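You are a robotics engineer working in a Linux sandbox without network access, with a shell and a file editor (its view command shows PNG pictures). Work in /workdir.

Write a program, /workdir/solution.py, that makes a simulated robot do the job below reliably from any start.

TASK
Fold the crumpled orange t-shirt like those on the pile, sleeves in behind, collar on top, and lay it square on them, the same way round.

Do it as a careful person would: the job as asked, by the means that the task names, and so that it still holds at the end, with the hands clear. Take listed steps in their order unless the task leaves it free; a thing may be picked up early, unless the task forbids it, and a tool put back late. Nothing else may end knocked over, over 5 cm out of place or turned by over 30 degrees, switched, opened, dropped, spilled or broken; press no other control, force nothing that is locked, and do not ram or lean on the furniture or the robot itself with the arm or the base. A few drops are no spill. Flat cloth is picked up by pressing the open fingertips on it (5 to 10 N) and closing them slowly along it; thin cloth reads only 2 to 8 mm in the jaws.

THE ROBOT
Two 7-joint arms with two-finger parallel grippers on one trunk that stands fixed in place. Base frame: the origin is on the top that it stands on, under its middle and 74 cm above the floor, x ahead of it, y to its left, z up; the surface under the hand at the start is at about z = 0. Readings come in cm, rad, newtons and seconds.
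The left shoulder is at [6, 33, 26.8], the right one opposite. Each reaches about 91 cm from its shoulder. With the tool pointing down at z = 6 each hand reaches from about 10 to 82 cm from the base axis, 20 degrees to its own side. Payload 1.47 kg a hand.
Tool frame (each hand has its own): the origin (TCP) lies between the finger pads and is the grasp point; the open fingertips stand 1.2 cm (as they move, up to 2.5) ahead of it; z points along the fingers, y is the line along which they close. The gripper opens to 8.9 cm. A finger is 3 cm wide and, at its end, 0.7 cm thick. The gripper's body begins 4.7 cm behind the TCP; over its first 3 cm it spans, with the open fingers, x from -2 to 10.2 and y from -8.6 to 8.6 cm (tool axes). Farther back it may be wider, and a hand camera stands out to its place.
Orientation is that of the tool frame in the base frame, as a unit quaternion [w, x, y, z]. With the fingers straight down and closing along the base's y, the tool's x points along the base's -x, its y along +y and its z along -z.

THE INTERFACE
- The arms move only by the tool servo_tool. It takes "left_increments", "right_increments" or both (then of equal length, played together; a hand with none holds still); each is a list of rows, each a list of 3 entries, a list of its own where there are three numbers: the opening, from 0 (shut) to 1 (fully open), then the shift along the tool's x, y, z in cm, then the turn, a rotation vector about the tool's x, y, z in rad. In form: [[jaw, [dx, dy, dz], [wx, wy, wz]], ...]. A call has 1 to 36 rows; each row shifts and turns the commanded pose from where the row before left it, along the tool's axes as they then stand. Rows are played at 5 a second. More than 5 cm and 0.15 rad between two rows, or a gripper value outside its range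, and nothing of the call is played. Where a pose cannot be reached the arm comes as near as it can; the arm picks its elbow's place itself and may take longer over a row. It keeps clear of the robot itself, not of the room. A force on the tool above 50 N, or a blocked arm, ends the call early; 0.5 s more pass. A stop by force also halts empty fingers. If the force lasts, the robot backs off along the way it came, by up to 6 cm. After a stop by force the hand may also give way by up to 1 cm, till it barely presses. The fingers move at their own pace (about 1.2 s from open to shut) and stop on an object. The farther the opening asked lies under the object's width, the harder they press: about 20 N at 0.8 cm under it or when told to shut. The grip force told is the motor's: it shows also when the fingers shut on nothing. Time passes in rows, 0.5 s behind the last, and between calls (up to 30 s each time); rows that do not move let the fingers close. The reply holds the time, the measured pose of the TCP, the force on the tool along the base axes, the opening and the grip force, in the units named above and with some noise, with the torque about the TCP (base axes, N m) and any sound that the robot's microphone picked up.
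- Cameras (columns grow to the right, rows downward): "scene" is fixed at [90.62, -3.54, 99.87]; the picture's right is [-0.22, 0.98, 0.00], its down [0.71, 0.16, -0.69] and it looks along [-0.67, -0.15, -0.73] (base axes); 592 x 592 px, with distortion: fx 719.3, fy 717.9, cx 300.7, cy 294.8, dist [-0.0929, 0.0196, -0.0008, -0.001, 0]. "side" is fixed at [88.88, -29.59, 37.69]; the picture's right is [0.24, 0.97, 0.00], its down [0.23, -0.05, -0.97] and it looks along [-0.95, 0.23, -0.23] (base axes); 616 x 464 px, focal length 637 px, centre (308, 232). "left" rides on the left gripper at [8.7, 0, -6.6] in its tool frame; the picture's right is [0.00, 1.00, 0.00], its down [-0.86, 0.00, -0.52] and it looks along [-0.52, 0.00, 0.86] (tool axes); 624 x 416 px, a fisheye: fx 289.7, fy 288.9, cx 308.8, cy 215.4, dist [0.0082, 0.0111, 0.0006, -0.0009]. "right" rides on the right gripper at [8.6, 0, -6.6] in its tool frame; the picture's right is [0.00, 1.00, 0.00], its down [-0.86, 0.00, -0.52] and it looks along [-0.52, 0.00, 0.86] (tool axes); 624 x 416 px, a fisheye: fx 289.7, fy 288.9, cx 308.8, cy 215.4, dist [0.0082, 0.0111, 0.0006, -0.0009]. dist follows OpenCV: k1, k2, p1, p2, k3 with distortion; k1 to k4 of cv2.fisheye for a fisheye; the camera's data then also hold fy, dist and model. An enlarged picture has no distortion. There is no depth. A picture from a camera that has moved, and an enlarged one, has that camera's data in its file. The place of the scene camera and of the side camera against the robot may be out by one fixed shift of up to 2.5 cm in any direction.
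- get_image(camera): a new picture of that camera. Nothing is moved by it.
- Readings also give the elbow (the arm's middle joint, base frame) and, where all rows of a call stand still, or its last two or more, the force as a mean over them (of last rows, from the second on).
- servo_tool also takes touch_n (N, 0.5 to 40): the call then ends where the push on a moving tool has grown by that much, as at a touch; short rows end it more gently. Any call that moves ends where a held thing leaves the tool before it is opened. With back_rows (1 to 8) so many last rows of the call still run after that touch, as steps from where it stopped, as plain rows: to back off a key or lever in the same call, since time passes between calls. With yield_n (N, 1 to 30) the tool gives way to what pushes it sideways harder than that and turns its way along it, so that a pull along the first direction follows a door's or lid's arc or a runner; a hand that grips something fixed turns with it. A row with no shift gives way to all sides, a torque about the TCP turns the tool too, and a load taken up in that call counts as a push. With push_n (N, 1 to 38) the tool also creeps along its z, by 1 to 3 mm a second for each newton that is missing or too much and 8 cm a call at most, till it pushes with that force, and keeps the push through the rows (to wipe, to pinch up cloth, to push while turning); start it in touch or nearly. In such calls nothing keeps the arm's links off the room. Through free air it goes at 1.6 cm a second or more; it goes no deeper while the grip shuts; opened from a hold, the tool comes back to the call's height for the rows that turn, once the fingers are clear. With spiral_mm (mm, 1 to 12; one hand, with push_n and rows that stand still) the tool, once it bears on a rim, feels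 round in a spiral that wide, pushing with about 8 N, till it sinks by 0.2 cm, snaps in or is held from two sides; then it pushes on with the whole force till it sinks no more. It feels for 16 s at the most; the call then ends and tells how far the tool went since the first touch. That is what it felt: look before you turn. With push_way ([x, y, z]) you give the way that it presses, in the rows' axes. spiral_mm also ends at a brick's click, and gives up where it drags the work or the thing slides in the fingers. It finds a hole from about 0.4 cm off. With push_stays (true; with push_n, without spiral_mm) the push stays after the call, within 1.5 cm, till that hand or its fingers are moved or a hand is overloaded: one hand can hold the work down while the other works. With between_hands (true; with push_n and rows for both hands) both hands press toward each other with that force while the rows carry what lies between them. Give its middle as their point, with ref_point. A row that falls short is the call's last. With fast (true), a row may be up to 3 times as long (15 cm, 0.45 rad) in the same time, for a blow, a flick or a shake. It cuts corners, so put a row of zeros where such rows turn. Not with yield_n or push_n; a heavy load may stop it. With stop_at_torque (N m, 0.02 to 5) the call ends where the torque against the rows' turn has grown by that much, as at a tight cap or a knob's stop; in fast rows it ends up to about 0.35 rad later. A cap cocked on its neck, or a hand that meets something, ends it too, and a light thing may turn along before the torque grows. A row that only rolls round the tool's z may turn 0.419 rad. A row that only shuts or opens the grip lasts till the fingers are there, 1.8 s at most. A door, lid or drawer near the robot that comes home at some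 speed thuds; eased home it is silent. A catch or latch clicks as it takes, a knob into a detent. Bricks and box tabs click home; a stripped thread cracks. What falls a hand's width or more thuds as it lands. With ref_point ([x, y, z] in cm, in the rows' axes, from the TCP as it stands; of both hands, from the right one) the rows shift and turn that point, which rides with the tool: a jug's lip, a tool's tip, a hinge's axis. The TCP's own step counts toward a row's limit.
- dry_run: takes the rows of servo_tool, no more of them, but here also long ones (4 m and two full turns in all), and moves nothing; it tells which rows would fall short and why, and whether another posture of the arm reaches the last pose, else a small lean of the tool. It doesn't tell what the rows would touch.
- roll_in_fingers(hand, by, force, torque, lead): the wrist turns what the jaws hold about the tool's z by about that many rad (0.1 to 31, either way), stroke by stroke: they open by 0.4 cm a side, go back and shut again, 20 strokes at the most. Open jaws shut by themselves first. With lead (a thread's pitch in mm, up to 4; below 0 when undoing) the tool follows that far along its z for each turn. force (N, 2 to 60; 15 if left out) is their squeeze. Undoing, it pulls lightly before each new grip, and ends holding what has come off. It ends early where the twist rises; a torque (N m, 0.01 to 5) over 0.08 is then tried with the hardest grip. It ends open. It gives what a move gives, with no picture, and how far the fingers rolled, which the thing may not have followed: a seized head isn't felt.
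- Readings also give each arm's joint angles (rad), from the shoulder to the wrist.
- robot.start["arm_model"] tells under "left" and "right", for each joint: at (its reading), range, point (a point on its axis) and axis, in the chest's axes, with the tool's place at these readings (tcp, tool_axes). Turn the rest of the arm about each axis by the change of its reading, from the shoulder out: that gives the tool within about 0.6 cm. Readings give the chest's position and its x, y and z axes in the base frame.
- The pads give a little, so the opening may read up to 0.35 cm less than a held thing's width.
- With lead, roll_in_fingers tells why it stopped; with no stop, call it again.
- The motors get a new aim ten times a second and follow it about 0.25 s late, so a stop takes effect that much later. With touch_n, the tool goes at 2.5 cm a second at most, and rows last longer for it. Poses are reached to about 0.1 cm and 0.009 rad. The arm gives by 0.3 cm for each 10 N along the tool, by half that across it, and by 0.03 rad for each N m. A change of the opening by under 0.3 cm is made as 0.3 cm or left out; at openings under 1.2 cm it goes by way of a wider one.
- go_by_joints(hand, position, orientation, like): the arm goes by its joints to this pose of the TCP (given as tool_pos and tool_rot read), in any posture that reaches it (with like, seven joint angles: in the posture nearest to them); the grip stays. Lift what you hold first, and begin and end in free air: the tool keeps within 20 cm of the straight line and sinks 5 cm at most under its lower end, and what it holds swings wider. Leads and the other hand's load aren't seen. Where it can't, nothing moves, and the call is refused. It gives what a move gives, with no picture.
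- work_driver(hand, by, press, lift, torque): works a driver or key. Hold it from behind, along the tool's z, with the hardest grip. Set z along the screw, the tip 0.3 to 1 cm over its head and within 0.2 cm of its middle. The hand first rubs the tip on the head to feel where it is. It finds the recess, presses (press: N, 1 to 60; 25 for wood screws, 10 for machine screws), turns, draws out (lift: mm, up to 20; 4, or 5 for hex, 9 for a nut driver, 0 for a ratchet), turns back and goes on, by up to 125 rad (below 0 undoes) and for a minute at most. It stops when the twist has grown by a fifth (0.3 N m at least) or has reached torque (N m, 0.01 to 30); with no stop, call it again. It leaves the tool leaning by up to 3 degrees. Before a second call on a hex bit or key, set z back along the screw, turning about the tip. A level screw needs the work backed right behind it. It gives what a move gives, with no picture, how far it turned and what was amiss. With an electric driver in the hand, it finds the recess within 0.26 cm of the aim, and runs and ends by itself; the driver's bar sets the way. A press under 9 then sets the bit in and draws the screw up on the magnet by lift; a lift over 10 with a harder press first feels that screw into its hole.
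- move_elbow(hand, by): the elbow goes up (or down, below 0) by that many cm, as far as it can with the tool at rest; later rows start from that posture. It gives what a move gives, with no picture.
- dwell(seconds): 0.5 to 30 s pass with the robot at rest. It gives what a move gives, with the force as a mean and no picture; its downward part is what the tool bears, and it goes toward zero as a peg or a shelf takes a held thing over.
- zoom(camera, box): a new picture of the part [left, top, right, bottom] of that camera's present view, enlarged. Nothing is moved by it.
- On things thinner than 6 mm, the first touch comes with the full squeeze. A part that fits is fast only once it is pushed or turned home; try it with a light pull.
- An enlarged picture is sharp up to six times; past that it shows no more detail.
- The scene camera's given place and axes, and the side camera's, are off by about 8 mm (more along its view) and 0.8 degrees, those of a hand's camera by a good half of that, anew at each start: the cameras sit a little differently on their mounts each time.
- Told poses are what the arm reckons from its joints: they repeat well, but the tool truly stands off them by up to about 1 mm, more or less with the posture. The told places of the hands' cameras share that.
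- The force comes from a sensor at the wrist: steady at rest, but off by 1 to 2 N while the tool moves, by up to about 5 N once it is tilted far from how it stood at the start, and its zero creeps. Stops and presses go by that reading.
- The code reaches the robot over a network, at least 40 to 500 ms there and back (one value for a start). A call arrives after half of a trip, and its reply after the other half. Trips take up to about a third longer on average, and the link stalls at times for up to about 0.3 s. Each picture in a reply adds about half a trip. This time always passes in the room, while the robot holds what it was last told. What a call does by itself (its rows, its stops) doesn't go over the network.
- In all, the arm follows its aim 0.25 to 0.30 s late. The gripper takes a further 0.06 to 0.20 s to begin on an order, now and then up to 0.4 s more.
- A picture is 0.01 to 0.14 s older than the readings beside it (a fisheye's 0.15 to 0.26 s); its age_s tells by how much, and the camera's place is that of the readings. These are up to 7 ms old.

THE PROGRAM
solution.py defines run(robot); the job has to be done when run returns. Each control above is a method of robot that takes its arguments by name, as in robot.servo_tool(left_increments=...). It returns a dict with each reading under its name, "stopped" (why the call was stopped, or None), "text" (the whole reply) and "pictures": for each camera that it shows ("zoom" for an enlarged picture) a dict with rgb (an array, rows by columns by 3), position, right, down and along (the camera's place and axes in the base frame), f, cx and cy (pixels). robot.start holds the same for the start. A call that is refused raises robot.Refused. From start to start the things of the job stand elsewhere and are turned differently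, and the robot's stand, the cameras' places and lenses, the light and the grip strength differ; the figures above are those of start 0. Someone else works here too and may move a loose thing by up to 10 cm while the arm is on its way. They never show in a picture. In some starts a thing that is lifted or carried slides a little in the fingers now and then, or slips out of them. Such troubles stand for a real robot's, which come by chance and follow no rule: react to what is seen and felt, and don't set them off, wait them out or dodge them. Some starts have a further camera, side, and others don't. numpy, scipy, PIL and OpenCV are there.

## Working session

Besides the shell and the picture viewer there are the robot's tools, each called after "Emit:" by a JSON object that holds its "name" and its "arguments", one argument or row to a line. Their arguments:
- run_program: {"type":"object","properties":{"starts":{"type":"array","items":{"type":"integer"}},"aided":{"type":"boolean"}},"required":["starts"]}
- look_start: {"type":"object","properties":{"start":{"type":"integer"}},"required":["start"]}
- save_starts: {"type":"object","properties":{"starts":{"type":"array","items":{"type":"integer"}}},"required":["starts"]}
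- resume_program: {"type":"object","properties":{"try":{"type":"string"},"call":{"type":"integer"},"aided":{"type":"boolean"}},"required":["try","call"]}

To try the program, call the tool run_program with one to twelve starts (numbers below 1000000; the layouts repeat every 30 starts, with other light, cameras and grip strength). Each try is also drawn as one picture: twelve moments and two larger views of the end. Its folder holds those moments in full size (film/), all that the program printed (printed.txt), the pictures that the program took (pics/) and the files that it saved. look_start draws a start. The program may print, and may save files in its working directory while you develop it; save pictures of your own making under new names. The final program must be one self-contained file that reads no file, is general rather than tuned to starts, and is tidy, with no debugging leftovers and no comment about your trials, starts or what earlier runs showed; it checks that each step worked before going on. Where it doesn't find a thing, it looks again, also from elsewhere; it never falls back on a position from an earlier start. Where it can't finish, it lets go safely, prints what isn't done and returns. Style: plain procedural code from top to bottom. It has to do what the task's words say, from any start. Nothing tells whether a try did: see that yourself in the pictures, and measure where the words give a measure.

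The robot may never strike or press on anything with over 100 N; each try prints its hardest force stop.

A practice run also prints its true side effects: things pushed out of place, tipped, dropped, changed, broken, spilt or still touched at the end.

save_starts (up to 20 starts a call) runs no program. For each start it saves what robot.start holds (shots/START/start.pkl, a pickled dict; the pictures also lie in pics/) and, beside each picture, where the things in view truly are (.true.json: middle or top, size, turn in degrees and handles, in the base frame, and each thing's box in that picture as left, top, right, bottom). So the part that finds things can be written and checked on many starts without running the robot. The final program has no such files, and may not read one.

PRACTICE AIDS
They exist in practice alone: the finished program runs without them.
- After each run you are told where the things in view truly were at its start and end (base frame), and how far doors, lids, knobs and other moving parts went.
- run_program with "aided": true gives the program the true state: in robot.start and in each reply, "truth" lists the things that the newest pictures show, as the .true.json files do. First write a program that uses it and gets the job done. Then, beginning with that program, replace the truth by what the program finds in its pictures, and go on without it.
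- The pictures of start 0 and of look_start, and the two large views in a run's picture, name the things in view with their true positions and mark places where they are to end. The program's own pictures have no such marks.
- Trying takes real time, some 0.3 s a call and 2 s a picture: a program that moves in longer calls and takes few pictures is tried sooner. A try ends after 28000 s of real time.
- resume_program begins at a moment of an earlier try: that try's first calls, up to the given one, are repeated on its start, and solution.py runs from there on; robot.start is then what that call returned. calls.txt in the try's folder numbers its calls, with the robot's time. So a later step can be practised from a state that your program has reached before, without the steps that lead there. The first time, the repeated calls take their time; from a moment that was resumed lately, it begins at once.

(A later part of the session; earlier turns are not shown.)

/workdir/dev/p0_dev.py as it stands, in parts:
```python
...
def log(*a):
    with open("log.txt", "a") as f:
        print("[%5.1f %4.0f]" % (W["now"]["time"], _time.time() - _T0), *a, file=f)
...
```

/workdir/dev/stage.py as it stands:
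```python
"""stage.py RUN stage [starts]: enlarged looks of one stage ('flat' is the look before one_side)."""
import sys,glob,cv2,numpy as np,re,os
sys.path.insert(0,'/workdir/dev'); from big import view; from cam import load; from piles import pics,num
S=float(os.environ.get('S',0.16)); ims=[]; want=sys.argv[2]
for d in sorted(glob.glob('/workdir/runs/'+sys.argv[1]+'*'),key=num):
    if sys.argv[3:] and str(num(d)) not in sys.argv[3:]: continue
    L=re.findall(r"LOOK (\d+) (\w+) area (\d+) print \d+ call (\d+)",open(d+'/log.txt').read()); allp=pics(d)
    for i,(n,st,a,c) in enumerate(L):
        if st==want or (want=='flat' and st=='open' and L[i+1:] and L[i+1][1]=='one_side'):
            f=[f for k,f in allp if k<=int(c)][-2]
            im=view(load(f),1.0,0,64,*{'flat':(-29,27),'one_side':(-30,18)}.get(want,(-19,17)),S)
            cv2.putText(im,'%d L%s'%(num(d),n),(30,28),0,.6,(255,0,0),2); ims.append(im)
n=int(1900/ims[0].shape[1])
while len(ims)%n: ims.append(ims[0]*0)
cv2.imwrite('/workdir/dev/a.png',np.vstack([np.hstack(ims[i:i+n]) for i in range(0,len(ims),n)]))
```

```bash
cd /workdir && python3 dev/stage.py 044 both_sides 48 50 52 55 42 53 54 56 && cp dev/a.png dev/b.png && python3 dev/ends.py 044 48 50 52 42
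```

```text
(no output)
```

View /workdir/dev/b.png

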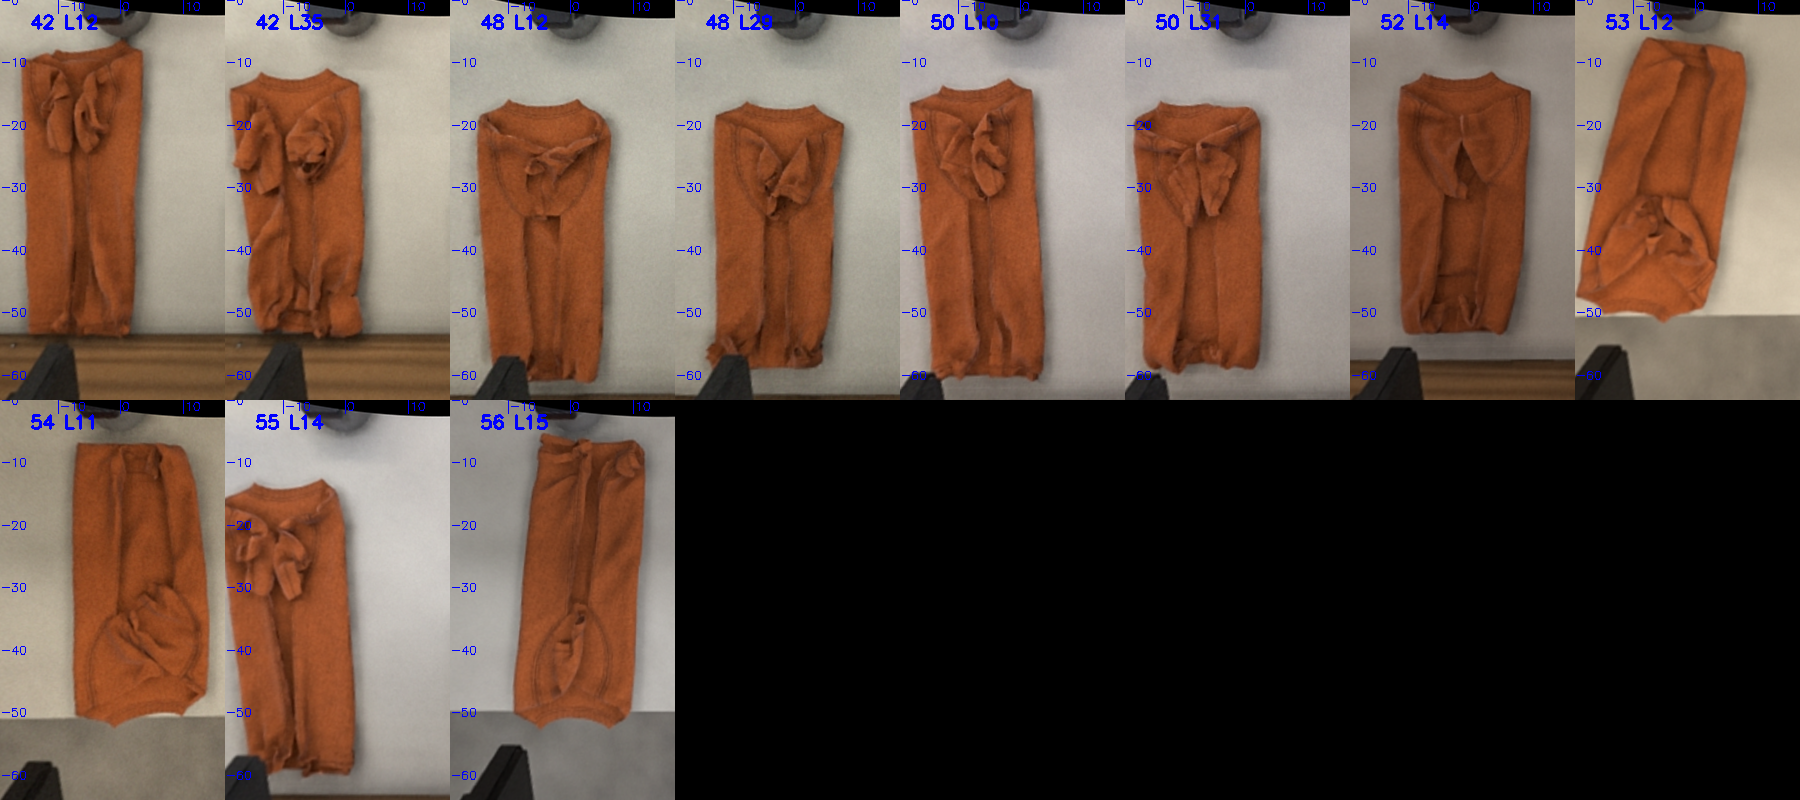

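View /workdir/dev/a.png

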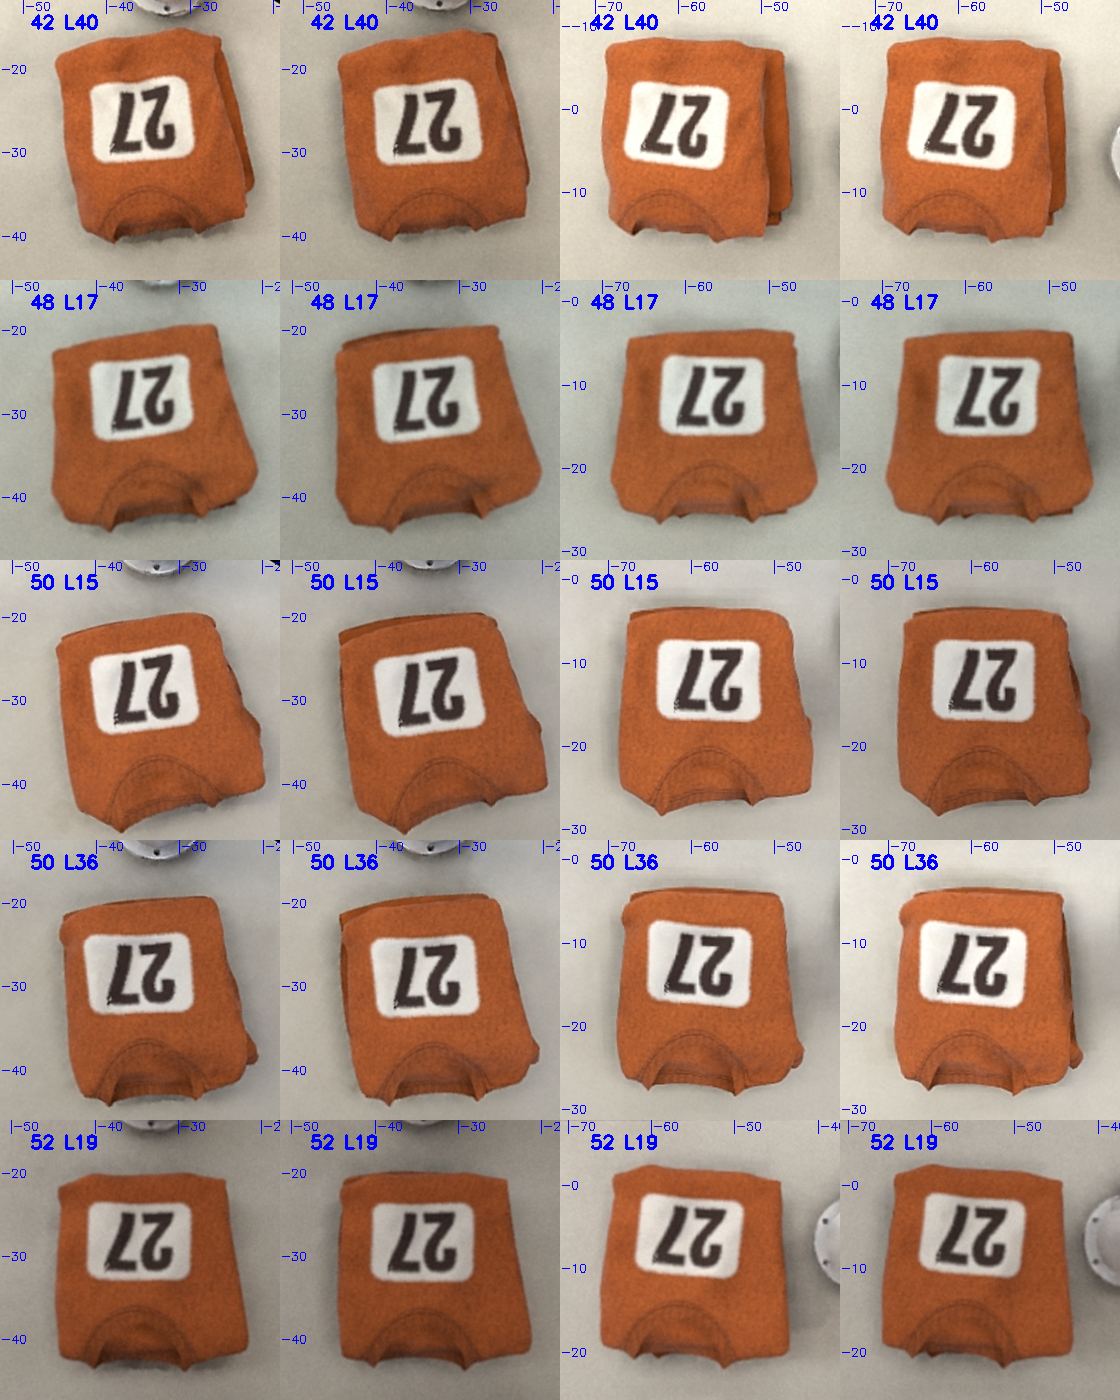

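```bash
cd /workdir && cat > dev/pl2.py <<'E'
import sys,re,glob,numpy as np
for d in sorted(glob.glob('/workdir/runs/04[34]_start*')):
    L=open(d+'/log.txt').read().split('\n')
    for i,l in enumerate(L):
        if '  free ' in l:
            rows=[]; res=''
            for m in L[i:]:
                if ' back ' in m or 'plan slide' in m: break
                x=re.findall(r'[lr] (\[[^\]]*\]) g([\d.]+) F(\[[^\]]*\])',m)
                if len(x)==2: rows.append([(eval(a),float(g),eval(f)) for a,g,f in x])
            if len(rows)<8: continue
            for m in L[i:]:
                if 'square?' in m: res=m[14:].strip(); break
            s=d.split('/')[-1]
            print(s[:3],s[-2:],'L',[r[0][1] for r in rows[3:7]],'R',[r[1][1] for r in rows[3:7]],'z',rows[2][0][0][2],rows[2][1][0][2],'yaw',round(rows[3][0][0][3]),round(rows[3][1][0][3]),'leanY L',[round(r[0][0][5]) for r in rows[3:7]],'R',[round(r[1][0][5]) for r in rows[3:7]],'w %.1f'%np.linalg.norm(np.array(rows[6][0][0][:2])-rows[6][1][0][:2]),res[8:])
E
python3 dev/pl2.py
```

```text
043 30 L [0.72, 0.51, 0.47, 0.47] R [0.8, 0.65, 0.65, 0.61] z 1.3 0.9 yaw 272 272 leanY L [25, 17, 21, 15] R [-5, -15, -14, -30] w 15.5 
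043 32 L [0.72, 0.44, 0.44, 0.4] R [0.8, 0.56, 0.56, 0.52] z 1.0 0.8 yaw 268 88 leanY L [2, 16, 22, 15] R [-1, -18, -8, -30] w 16.8 
043 35 L [0.7, 0.47, 0.43, 0.39] R [0.7, 0.66, 0.62, 0.59] z 0.9 1.3 yaw 87 88 leanY L [9, 15, 15, 47] R [-24, -14, -18, -58] w 15.0 growth 0.2 0.1 fill 0.90 out 0.8
043 38 L [0.44, 0.41, 0.41, 0.41] R [0.68, 0.48, 0.44, 0.44] z 0.8 0.9 yaw 259 80 leanY L [5, 13, 15, 16] R [2, -21, -16, -28] w 16.9 growth -0.6 4.3 fill 0.87 out 0.9
043 39 L [0.76, 0.71, 0.71, 0.67] R [0.71, 0.67, 0.63, 0.63] z 0.9 1.0 yaw 93 93 leanY L [10, 22, 14, 40] R [-18, 1, -16, -54] w 15.8 growth 0.7 0.8 fill 0.86 out 1.2
043 41 L [0.8, 0.71, 0.71, 0.71] R [0.67, 0.63, 0.63, 0.61] z 0.9 1.2 yaw 93 93 leanY L [10, 21, 15, 46] R [-24, -14, -19, -44] w 14.5 growth -0.3 1.2 fill 0.82 out 2.1
043 41 L [0.84, 0.76, 0.76, 0.71] R [0.67, 0.63, 0.63, 0.61] z 0.9 1.2 yaw 91 92 leanY L [10, 20, 14, 44] R [-21, -12, -18, -42] w 15.0 growth -0.1 -0.2 fill 0.91 out 0.5
043 43 L [0.76, 0.72, 0.68, 0.68] R [0.76, 0.68, 0.68, 0.68] z 1.2 0.8 yaw 270 90 leanY L [19, 17, 8, 19] R [5, -15, -22, 5] w 16.0 
043 43 L [0.8, 0.76, 0.76, 0.76] R [0.91, 0.8, 0.8, 0.8] z 1.2 1.1 yaw 268 268 leanY L [27, 13, 7, 16] R [-1, -18, -23, -39] w 15.3 
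043 45 L [0.75, 0.73, 0.68, 0.68] R [0.75, 0.68, 0.68, 0.68] z 1.4 0.8 yaw 276 277 leanY L [24, 17, 12, 15] R [-3, -14, -21, -40] w 15.4 growth 1.0 2.2 fill 0.87 out 1.2
043 46 L [0.88, 0.8, 0.8, 0.77] R [0.8, 0.68, 0.68, 0.68] z 0.8 1.0 yaw 267 87 leanY L [2, 15, 15, 15] R [-2, -16, -23, -40] w 16.3 growth 0.5 0.5 fill 0.90 out 0.4
043 47 L [0.76, 0.68, 0.68, 0.48] R [0.64, 0.6, 0.6, 0.56] z 1.1 1.2 yaw 86 87 leanY L [12, 12, 15, 38] R [-16, -13, -16, -41] w 16.4 growth -0.3 2.4 fill 0.86 out 1.1
043 47 L [0.76, 0.76, 0.72, 0.72] R [0.72, 0.68, 0.68, 0.64] z 1.0 1.2 yaw 88 87 leanY L [12, 14, 15, 38] R [-19, -17, -16, -38] w 15.3 growth 0.2 1.4 fill 0.86 out 1.5
043 49 L [0.76, 0.72, 0.72, 0.72] R [0.68, 0.65, 0.65, 0.65] z 1.0 1.0 yaw 85 86 leanY L [11, 15, 13, 39] R [-20, -16, -17, -37] w 15.2 growth 0.5 -0.5 fill 0.91 out 0.6
044 40 L [0.65, 0.61, 0.61, 0.61] R [0.71, 0.65, 0.65, 0.61] z 0.8 0.9 yaw 259 80 leanY L [7, 12, 19, 14] R [-2, -16, -16, -30] w 15.4 growth 1.0 0.8 fill 0.89 out 0.8
044 42 L [0.84, 0.75, 0.75, 0.72] R [0.69, 0.63, 0.63, 0.63] z 1.0 1.3 yaw 94 93 leanY L [10, 35, 16, 52] R [-25, 0, -20, -49] w 13.7 growth 0.2 -1.5 fill 0.90 out 0.8
044 48 L [0.72, 0.63, 0.63, 0.6] R [0.6, 0.51, 0.51, 0.48] z 1.1 1.0 yaw 108 68 leanY L [14, 25, 16, 40] R [-18, -10, -20, -44] w 14.5 growth -0.6 3.1 fill 0.83 out 1.6
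044 50 L [0.73, 0.45, 0.39, 0.39] R [0.73, 0.64, 0.64, 0.59] z 1.0 1.3 yaw 90 90 leanY L [11, 30, 16, 42] R [-26, -3, -21, -43] w 14.2 growth 0.7 1.9 fill 0.83 out 1.4
044 50 L [0.59, 0.45, 0.39, 0.39] R [0.67, 0.59, 0.59, 0.56] z 1.2 1.1 yaw 90 90 leanY L [20, 23, 15, 40] R [-15, -5, -20, -55] w 14.6 growth 0.0 0.7 fill 0.84 out 2.3
044 51 L [0.8, 0.72, 0.72, 0.68] R [0.68, 0.51, 0.51, 0.47] z 0.9 0.9 yaw 266 86 leanY L [12, 14, 19, 15] R [-2, -15, -15, -30] w 14.3 growth -0.0 -1.5 fill 0.93 out 0.4
044 52 L [0.7, 0.67, 0.67, 0.63] R [0.81, 0.7, 0.7, 0.67] z 0.9 1.4 yaw 90 90 leanY L [10, 20, 16, 36] R [-23, -13, -18, -40] w 14.8 growth -0.0 1.9 fill 0.86 out 1.8
044 53 L [0.76, 0.69, 0.69, 0.69] R [0.84, 0.69, 0.69, 0.69] z 0.9 0.9 yaw 262 83 leanY L [8, 13, 16, 18] R [2, -16, -15, -27] w 16.0 growth 0.9 0.8 fill 0.89 out 0.6
044 54 L [0.86, 0.74, 0.74, 0.7] R [0.74, 0.7, 0.7, 0.7] z 1.4 0.9 yaw 270 270 leanY L [21, 15, 12, 15] R [-2, -14, -20, -40] w 16.5 growth 0.0 1.5 fill 0.90 out 0.8
044 55 L [0.23, 0.23, 0.23, 0.23] R [0.43, 0.35, 0.35, 0.35] z 1.4 1.4 yaw 110 70 leanY L [12, 27, 17, 41] R [-24, -3, -21, -49] w 14.3 
044 56 L [0.68, 0.52, 0.52, 0.49] R [0.79, 0.68, 0.68, 0.68] z 0.8 0.9 yaw 270 90 leanY L [6, 16, 17, 17] R [-6, -15, -23, -38] w 14.6 growth 1.2 -0.4 fill 0.88 out 0.8
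044 57 L [0.85, 0.72, 0.72, 0.72] R [0.85, 0.76, 0.76, 0.72] z 0.9 0.8 yaw 261 81 leanY L [8, 13, 18, 15] R [0, -16, -16, -30] w 15.5 growth 0.0 0.5 fill 0.94 out 0.2
044 58 L [0.78, 0.7, 0.7, 0.67] R [0.85, 0.78, 0.78, 0.7] z 1.1 0.8 yaw 264 84 leanY L [16, 14, 19, 15] R [1, -16, -17, -30] w 14.4 growth -0.4 -1.4 fill 0.91 out 0.7
```

```bash
cd /workdir && for a in 044_start42 044_start52 043_start35; do echo == $a; python3 - <<E
import re
L=open('/workdir/runs/$a/log.txt').read().split('\n')
i=max(k for k,l in enumerate(L) if '  free ' in l)
on=False
for m in L[i:]:
    if 'plan rel' in m: on=True
    if on and ('pile look' not in m) and 'margins' not in m: print(re.sub(r'l \[3[56]\.\d, 1[45]\.\d, 43.*?q\[[^\]]*\]','',m)[7:210])
    if m.count('square?') and on: on+=1
    if on>2: break
E
done; grep -n "scoop_at(edge, way" dev/p4_0*.py; grep -n "^SIDE_FOLDS" dev/p4_0*.py
```

```text
== 044_start42
6054]   plan release 0.7 it2 bend 4.0 = 0.7@2
6070]     l [18.5, -29.3, 6.7, 100.7, -32.8, 51.7] g3.99 F[1.5, 2.0, -0.6] q[0.92, 0.56, 0.58, 2.12, -2.38, 0.78, 2.09] r [20.7, -43.0, 6.7, 101.3, -30.4, -49.5] g4.05 F[0.4, 0.6, -0.1] q[0.03, -0.76, -1
6070]     !! left hand out of reach, approached as far as the arm can: row 1 (row 1: the arm would meet the robot's body; short by 0.4 cm and 0.0 rad)
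6070]   back 2.8 it2 bend 2.1 
6099]      r [36.1, -15.0, 43.5, 359.9, 15.7, -0.1] g8.88 F[0.2, 0.4, 0.1] q[1.98, -0.41, -1.14, 1.45, -0.17, 2.04, -2.3]
6109] LOOK 40 on_pile area 0 print 0 call 351 {} None
6112]      r [36.8, -32.3, 37.1, 329.8, 13.9, -7.8] g8.88 F[0.1, 0.3, 0.3] q[0.22, -0.32, -0.24, 1.85, 0.06, 1.84, -2.61]
6116]      r [30.8, -42.8, 36.9, 330.0, 13.8, -8.5] g8.88 F[0.1, 0.2, 0.0] q[0.14, -0.46, -0.4, 1.94, -0.08, 1.9, -2.83]
6119] pile {'middle': [27.73, -34.38], 'along': [0.98, 0.2], 'width': 20.2, 'length': 23.49, 'fill': 0.9, 'top': 7.64, 'mark': [26.27, -35.21], 'juts': 0.78}
6119]   square? growth 0.2 -1.5 fill 0.90 out 0.8
6119]   neat? edges [ 1.  -0.4] mark [ 1.4 -1.5] rise 4.2 turn 5
6120]   plan slide 2.5 it4 bend 3.7  [ 29. -20.   0. 270.   0.  18.   1.]
6123]      r [28.7, -19.5, 14.3, 269.7, 9.1, 23.8] g8.01 F[0.5, 0.4, 0.5] q[0.3, -0.29, 0.41, 2.49, -0.11, 1.31, -0.84]
6125]     r [28.7, -19.6, 6.3, 270.2, 0.1, 17.7] g8.01 F[0.3, -0.1, 0.2] q[0.31, -0.3, 0.43, 2.77, -0.14, 0.86, -0.77]
6130]     r [28.6, -19.5, -0.1, 270.3, -0.1, 17.7] g7.20 F[-3.8, -1.6, 9.9] q[0.23, -0.05, 0.47, 2.79, -0.37, 0.63, -0.56]
6130]     !! stopped in row 16 (right hand): the force on the tool changed by as much as was asked; the commanded pose now lies on the row's line, as far along as 
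6189]     r [28.6, -43.5, 0.2, 269.8, -0.3, 17.6] g8.13 F[0.2, 2.5, 3.9] q[-0.35, -0.26, 0.0, 3.04, -0.89, 0.37, -1.08]
6194]     r [28.6, -41.4, 13.0, 269.6, 0.3, 17.8] g8.04 F[0.4, 0.3, 0.2] q[-0.02, -0.83, -0.05, 2.94, -0.4, 1.05, -1.41]
6197]      r [34.9, -62.0, 37.0, 270.2, 0.3, -15.8] g8.76 F[0.3, 0.3, -0.3] q[0.0, -0.01, -0.9, 1.55, 0.16, 1.81, -2.45]
6202]      r [22.6, -62.0, 37.0, 270.0, -0.2, -16.0] g8.76 F[0.2, 0.2, 0.3] q[-0.11, -0.37, -0.82, 1.78, -0.09, 1.84, -2.44]
6206] pile {'middle': [26.34, -55.06], 'along': [0.99, -0.16], 'width': 22.03, 'length': 23.55, 'fill': 0.88, 'top': 7.25, 'mark': [24.45, -56.42], 'juts': 0.7}
6206]   plan slide 2.8 it1 bend 0.6  [ 42. -57.   0.   0.   9.  -0.   1.]
6211]      r [42.2, -56.4, 14.3, -0.3, 8.5, -0.1] g8.04 F[0.4, 0.1, 0.2] q[-0.4, 0.05, -0.13, 2.14, -0.08, 1.08, 2.65]
6212]     r [42.2, -56.6, 6.3, 0.3, 8.7, -0.1] g8.07 F[0.4, 0.1, 0.5] q[-0.4, 0.19, -0.14, 2.23, -0.06, 0.86, 2.64]
6216]     r [42.3, -56.7, -0.4, -0.3, 8.5, -0.0] g7.47 F[-0.3, -0.3, 4.3] q[-0.4, 0.35, -0.15, 2.25, -0.04, 0.67, 2.64]
6216]     !! stopped in row 16 (right hand): the force on the tool changed by as much as was asked; the commanded pose now lies on the row's line, as far along as 
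6282]     r [17.2, -56.6, -0.0, 0.3, 9.2, 0.0] g8.01 F[0.2, 0.2, 0.2] q[-0.65, -0.15, -0.44, 2.9, -0.44, 0.5, 2.45]
6289]     r [19.2, -56.6, 12.9, 0.5, 9.1, 0.2] g7.95 F[0.3, 0.1, -0.2] q[-0.62, -0.56, -0.32, 2.73, -0.34, 1.07, 2.43]
6292]      r [9.9, -49.1, 37.0, -0.1, 15.5, -0.1] g8.73 F[-0.5, 0.0, -0.2] q[-0.49, -0.93, -0.2, 2.22, -0.34, 2.04, 2.43]
6297]      r [9.9, -61.1, 37.0, -0.2, 16.0, -0.4] g8.73 F[0.2, 0.3, 0.2] q[-0.45, -0.65, -0.45, 2.05, -0.48, 1.87, 2.25]
6300] pile {'middle': [3.5, -57.88], 'along': [1.0, -0.0], 'width': 21.0, 'length': 23.25, 'fill': 0.9, 'top': 7.48, 'mark': [1.9, -59.46], 'juts': 0.5}
6300]   square? growth -0.1 -0.7 fill 0.90 out 0.5
== 044_start52
3000]   plan release 2.2 it6 bend 10.1 
3045]     l [21.5, -27.0, 15.1, 91.9, -19.1, 58.1] g3.96 F[-0.7, -0.4, 0.6] q[0.85, 0.28, 0.47, 2.13, -2.82, 0.33, 2.46] r [20.8, -42.1, 15.0, 91.8, -30.8, -75.5] g4.00 F[-0.8, 0.1, -0.5] q[0.38, -0.66, 
3046]   back -17.0 it2 bend 2.0 Ljoints -17.0@2 Lself -0.2@2 Lwalls 2.1@2
3050]     l [28.3, -18.0, 17.7, 43.1, -13.1, 42.8] g5.29 F[-0.5, -0.1, 0.3] q[0.41, 0.2, 0.72, 2.02, -3.08, -0.21, 1.76] r [37.3, -20.4, 23.8, 96.2, 3.1, -4.0] g4.00 F[-0.6, -0.2, 0.2] q[0.02, -0.47, 0.2
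3051]   back -16.7 it1 bend 1.6 Ljoints -16.7@2 Lself 1.0@2 Lwalls 1.8@2
3056]     l [30.2, -13.1, 18.0, 46.7, -16.5, 30.1] g6.22 F[-0.2, 0.0, -0.1] q[1.31, 0.15, -0.24, 1.95, -3.07, -0.45, 1.84] r [36.9, -19.1, 23.9, 162.4, 6.4, -3.0] g5.29 F[-0.3, 0.0, -0.1] q[0.22, -0.39, 
3057]   back -16.8 it0 bend 0.0 Ljoints -16.8@2 Lself 0.0@2 Lwalls 2.1@2
3061]     l [31.5, -6.1, 18.1, 35.1, -8.5, 22.9] g6.81 F[-0.2, 0.3, 0.3] q[1.06, 0.13, -0.2, 1.94, -2.88, -0.69, 1.31] r [36.7, -18.1, 23.8, 211.9, 8.8, -2.3] g6.14 F[-0.1, -0.2, -0.4] q[0.36, -0.34, 0.0
3085] LOOK 19 on_pile area 0 print 0 call 170 {} None
3088]      r [38.7, -31.1, 37.0, 329.8, 14.3, -8.0] g8.88 F[-0.7, -0.4, 0.1] q[0.23, -0.26, -0.24, 1.8, 0.09, 1.84, -2.59]
3095]      r [32.9, -41.2, 37.0, 330.2, 13.8, -8.0] g8.88 F[-0.9, -0.6, 0.1] q[0.15, -0.41, -0.37, 1.9, -0.05, 1.89, -2.8]
3099] pile {'middle': [31.75, -32.88], 'along': [1.0, -0.0], 'width': 23.0, 'length': 23.25, 'fill': 0.86, 'top': 6.17, 'mark': [28.2, -34.31], 'juts': 1.75}
3099]   square? growth -0.0 1.9 fill 0.86 out 1.8
3100]   plan slide 2.8 it0 bend 0.0  [ 31. -18.   0. 270.   0.  12.   1.]
3104]      r [30.6, -18.5, 14.2, 269.9, 0.0, 12.2] g7.96 F[-0.2, -0.3, -0.3] q[0.07, -0.54, 0.57, 2.64, 0.11, 1.08, -1.07]
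3107]     r [30.6, -18.3, 6.3, 269.8, 0.2, 11.7] g7.96 F[0.1, 0.2, -0.6] q[0.03, -0.33, 0.66, 2.76, 0.05, 0.78, -0.96]
3113]     r [30.9, -18.3, -0.3, 269.9, -0.1, 11.8] g7.33 F[-0.8, -1.0, 9.3] q[-0.12, -0.03, 0.74, 2.78, -0.29, 0.52, -0.68]
3113]     !! stopped in row 17 (right hand): the force on the tool changed by as much as was asked; the commanded pose now lies on the row's line, as far along as 
3186]     r [30.5, -42.9, -0.0, 270.3, -0.4, 12.3] g8.03 F[0.4, 1.0, -0.3] q[-0.55, -0.21, 0.24, 3.01, -0.53, 0.3, -1.38]
3192]     r [30.6, -40.8, 12.9, 270.4, -0.2, 12.5] g8.03 F[-0.2, -0.4, 0.0] q[-0.25, -0.74, 0.13, 2.9, -0.15, 0.95, -1.64]
3195]      r [36.7, -61.2, 37.0, 270.0, 0.0, -15.9] g8.73 F[-0.1, -0.7, -0.3] q[-0.37, 0.01, -0.5, 1.54, 0.19, 1.81, -2.42]
3200]      r [24.7, -60.9, 37.0, 269.8, -0.0, -16.3] g8.73 F[-0.5, -0.6, 0.1] q[-0.43, -0.27, -0.55, 1.78, 0.03, 1.83, -2.51]
3202] pile {'middle': [30.67, -53.81], 'along': [0.99, -0.12], 'width': 23.0, 'length': 23.22, 'fill': 0.86, 'top': 6.32, 'mark': [27.21, -54.88], 'juts': 1.68}
3203]   plan slide 2.9 it1 bend 0.2  [ 46. -55.   0.   0.  10.  -0.   1.]
3208]      r [46.5, -55.2, 14.3, 0.1, 9.5, 0.0] g8.10 F[-0.3, -0.3, -0.2] q[-0.43, 0.16, -0.04, 2.0, -0.08, 1.13, 2.71]
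3209]     r [46.4, -55.3, 6.3, 0.0, 10.2, -0.1] g8.10 F[-0.3, 0.0, 0.2] q[-0.48, 0.29, 0.02, 2.08, -0.1, 0.94, 2.74]
3213]     r [46.6, -55.4, -0.4, 0.0, 9.9, 0.0] g7.47 F[-1.1, -0.5, 4.1] q[-0.46, 0.44, -0.0, 2.1, -0.11, 0.77, 2.76]
3213]     !! stopped in row 17 (right hand): the force on the tool changed by as much as was asked; the commanded pose now lies on the row's line, as far along as 
3267]     r [22.3, -55.2, -0.1, -0.1, 10.3, 0.2] g8.03 F[0.2, -0.3, 0.9] q[-0.64, -0.08, -0.24, 2.83, -0.32, 0.52, 2.56]
3275]     r [24.4, -55.2, 12.9, -0.0, 10.1, 0.2] g7.99 F[-0.2, -0.6, 0.1] q[-0.6, -0.43, -0.18, 2.66, -0.23, 1.04, 2.52]
3279]      r [15.3, -47.8, 37.0, -0.1, 15.7, -0.0] g8.73 F[-0.3, -0.7, 0.0] q[-0.53, -0.81, -0.09, 2.19, -0.23, 1.98, 2.49]
3284]      r [15.1, -59.8, 37.0, -0.1, 16.1, -0.4] g8.73 F[-0.5, -0.3, -0.6] q[-0.53, -0.55, -0.32, 2.02, -0.37, 1.84, 2.29]
3287] pile {'middle': [9.71, -54.07], 'along': [1.0, -0.08], 'width': 22.8, 'length': 23.34, 'fill': 0.86, 'top': 6.38, 'mark': [6.1, -55.06], 'juts': 1.3}
3287]   square? growth 0.1 1.7 fill 0.86 out 1.3
== 043_start35
5884]   plan release 2.0 it4 bend 5.4 Ljoints 2.1@6 = 2.0@2
5899]     l [16.0, -27.5, 7.2, 99.4, -24.9, 48.1] g4.02 F[0.0, 0.0, 0.7] q[0.98, 0.46, 0.5, 2.14, -2.3, 0.55, 2.09] r [18.7, -42.5, 7.0, 99.6, -29.9, -60.0] g4.02 F[1.4, -1.8, -2.0] q[0.16, -0.88, -1.87,
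5899]     !! stopped in row 4 (left hand): the arm was blocked (arm near the robot's body); the commanded pose is now the measured one
5900]   back 2.6 it5 bend 3.4 
5920]      r [36.0, -15.1, 43.5, 359.9, 15.9, -0.1] g8.85 F[-0.2, 0.1, -0.1] q[2.17, -0.6, -1.11, 1.44, -0.32, 2.09, -2.12]
5930] LOOK 32 on_pile area 0 print 0 call 279 {} None
5933]      r [35.4, -31.0, 37.0, 329.9, 13.8, -8.1] g8.85 F[-0.3, -0.1, -0.4] q[0.25, -0.37, -0.23, 1.9, 0.07, 1.84, -2.57]
5938]      r [29.2, -41.5, 37.0, 329.7, 13.6, -8.4] g8.85 F[0.0, -0.7, -0.7] q[0.14, -0.53, -0.37, 1.99, -0.08, 1.92, -2.79]
5941] pile {'middle': [27.74, -33.79], 'along': [0.98, 0.21], 'width': 21.1, 'length': 23.54, 'fill': 0.9, 'top': 7.38, 'mark': [25.09, -33.9]}
5941]   square? growth 0.2 0.1 fill 0.90 out 0.8
5941]   neat? edges [0.6 0.6] mark [ 1.8 -1. ] rise 3.4 turn 2
5941]   plan slide 2.3 it8 bend 16.8  [ 27. -19.   0. 271.  -1.  25.   1.]
5945]      r [26.9, -18.8, 14.1, 271.1, 17.9, 39.2] g8.03 F[-0.5, 0.4, 1.9] q[0.57, 0.02, 0.26, 2.28, -0.22, 1.57, -0.68]
5948]     r [26.7, -18.7, 6.3, 271.3, -0.2, 24.7] g8.03 F[-1.1, 0.3, 1.8] q[0.58, -0.21, 0.28, 2.7, -0.27, 0.98, -0.56]
5952]     r [26.9, -18.6, -0.1, 271.2, -0.5, 24.7] g7.60 F[-1.7, -0.4, 8.4] q[0.54, 0.02, 0.28, 2.72, -0.44, 0.77, -0.4]
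5952]     !! stopped in row 16 (right hand): the force on the tool changed by as much as was asked; the commanded pose now lies on the row's line, as far along as 
6005]     r [27.3, -44.6, 0.4, 271.4, -1.0, 24.8] g8.39 F[-0.6, 3.4, 7.4] q[-0.12, -0.3, -0.2, 3.06, -1.18, 0.5, -0.82]
6016]     r [27.2, -42.8, 5.9, 271.3, 0.8, 24.6] g7.96 F[-0.6, -0.2, 1.5] q[0.06, -0.62, -0.18, 3.07, -0.76, 0.82, -1.1]
6016]     !! stopped in row 3 (right hand): the held thing left the tool; the commanded pose is now the measured one
6018]     r [27.3, -42.6, 13.4, 271.4, 2.7, 24.0] g7.96 F[-0.8, -0.1, 1.9] q[0.15, -0.84, -0.15, 2.94, -0.58, 1.18, -1.28]
6020]      r [33.7, -62.8, 37.1, 269.8, 0.1, -15.6] g8.78 F[-0.4, -0.7, -0.5] q[0.28, -0.04, -1.19, 1.56, 0.14, 1.81, -2.45]
6026]      r [21.7, -62.8, 36.9, 269.8, -0.4, -16.2] g8.78 F[0.5, -0.3, -0.5] q[0.13, -0.48, -0.97, 1.76, -0.19, 1.86, -2.35]
6030] pile {'middle': [26.0, -55.53], 'along': [1.0, -0.04], 'width': 24.39, 'length': 23.55, 'fill': 0.87, 'top': 7.03, 'mark': [23.29, -56.53]}
6030]   plan slide 2.9 it1 bend 0.2  [ 42. -57.   0.   1.  10.   0.   1.]
6038]      r [41.8, -56.6, 14.5, 1.3, 9.8, 0.5] g8.15 F[-0.5, 0.2, 0.1] q[-0.3, 0.05, -0.24, 2.13, -0.09, 1.1, 2.63]
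6039]     r [41.8, -56.7, 6.3, 1.4, 10.6, 0.0] g8.15 F[-0.5, -0.3, 0.4] q[-0.3, 0.21, -0.24, 2.21, -0.06, 0.89, 2.62]
6045]     r [42.0, -56.7, -0.3, 1.3, 10.0, 0.2] g7.14 F[-0.2, -0.4, 5.0] q[-0.31, 0.36, -0.24, 2.24, -0.02, 0.7, 2.6]
6045]     !! stopped in row 16 (right hand): the force on the tool changed by as much as was asked; the commanded pose now lies on the row's line, as far along as 
6095]     r [17.3, -57.1, -0.2, 1.2, 10.4, 0.2] g7.96 F[0.5, -0.6, 1.0] q[-0.55, -0.13, -0.54, 2.87, -0.48, 0.52, 2.47]
6100]     r [19.3, -57.1, 12.8, 1.3, 10.4, 0.3] g7.96 F[-0.4, -0.1, 0.1] q[-0.53, -0.54, -0.4, 2.71, -0.39, 1.08, 2.46]
6103]      r [10.1, -50.1, 37.0, 0.1, 15.6, -0.1] g8.66 F[-0.6, -0.3, -0.3] q[-0.4, -0.92, -0.25, 2.21, -0.38, 2.05, 2.47]
6107]      r [9.9, -62.1, 37.0, 0.1, 16.0, -0.2] g8.66 F[-0.2, -0.1, 0.0] q[-0.35, -0.65, -0.52, 2.02, -0.52, 1.88, 2.27]
6110] pile {'middle': [3.41, -57.69], 'along': [1.0, 0.09], 'width': 24.06, 'length': 23.58, 'fill': 0.88, 'top': 7.06, 'mark': [0.74, -59.06]}
6110]   square? growth 0.2 3.1 fill 0.88 out 1.1
dev/p4_041.py:416:            grips[hand] = scoop_at(edge, way, P["end scoop"], 1.0, -sign * slant)
dev/p4_042.py:404:                grips[hand] = scoop_at(edge, way, P["end scoop"], 1.0, -sign * slant, steepest)
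dev/p4_043.py:413:            grips[hand] = scoop_at(edge, way, 3.4, 1.0, -sign * slant, steepest)
dev/p4_044.py:413:            grips[hand] = scoop_at(edge, way, 3.4, 1.0, -sign * slant, 12)
dev/p4_043.py:3:SIDE_FOLDS = np.array([8.6, 10.2])  # how far from the middle the sides are folded, at the hem and at the collar
dev/p4_044.py:3:SIDE_FOLDS = np.array([8.2, 9.7])  # how far from the middle the sides are folded, at the hem and at the collar
```

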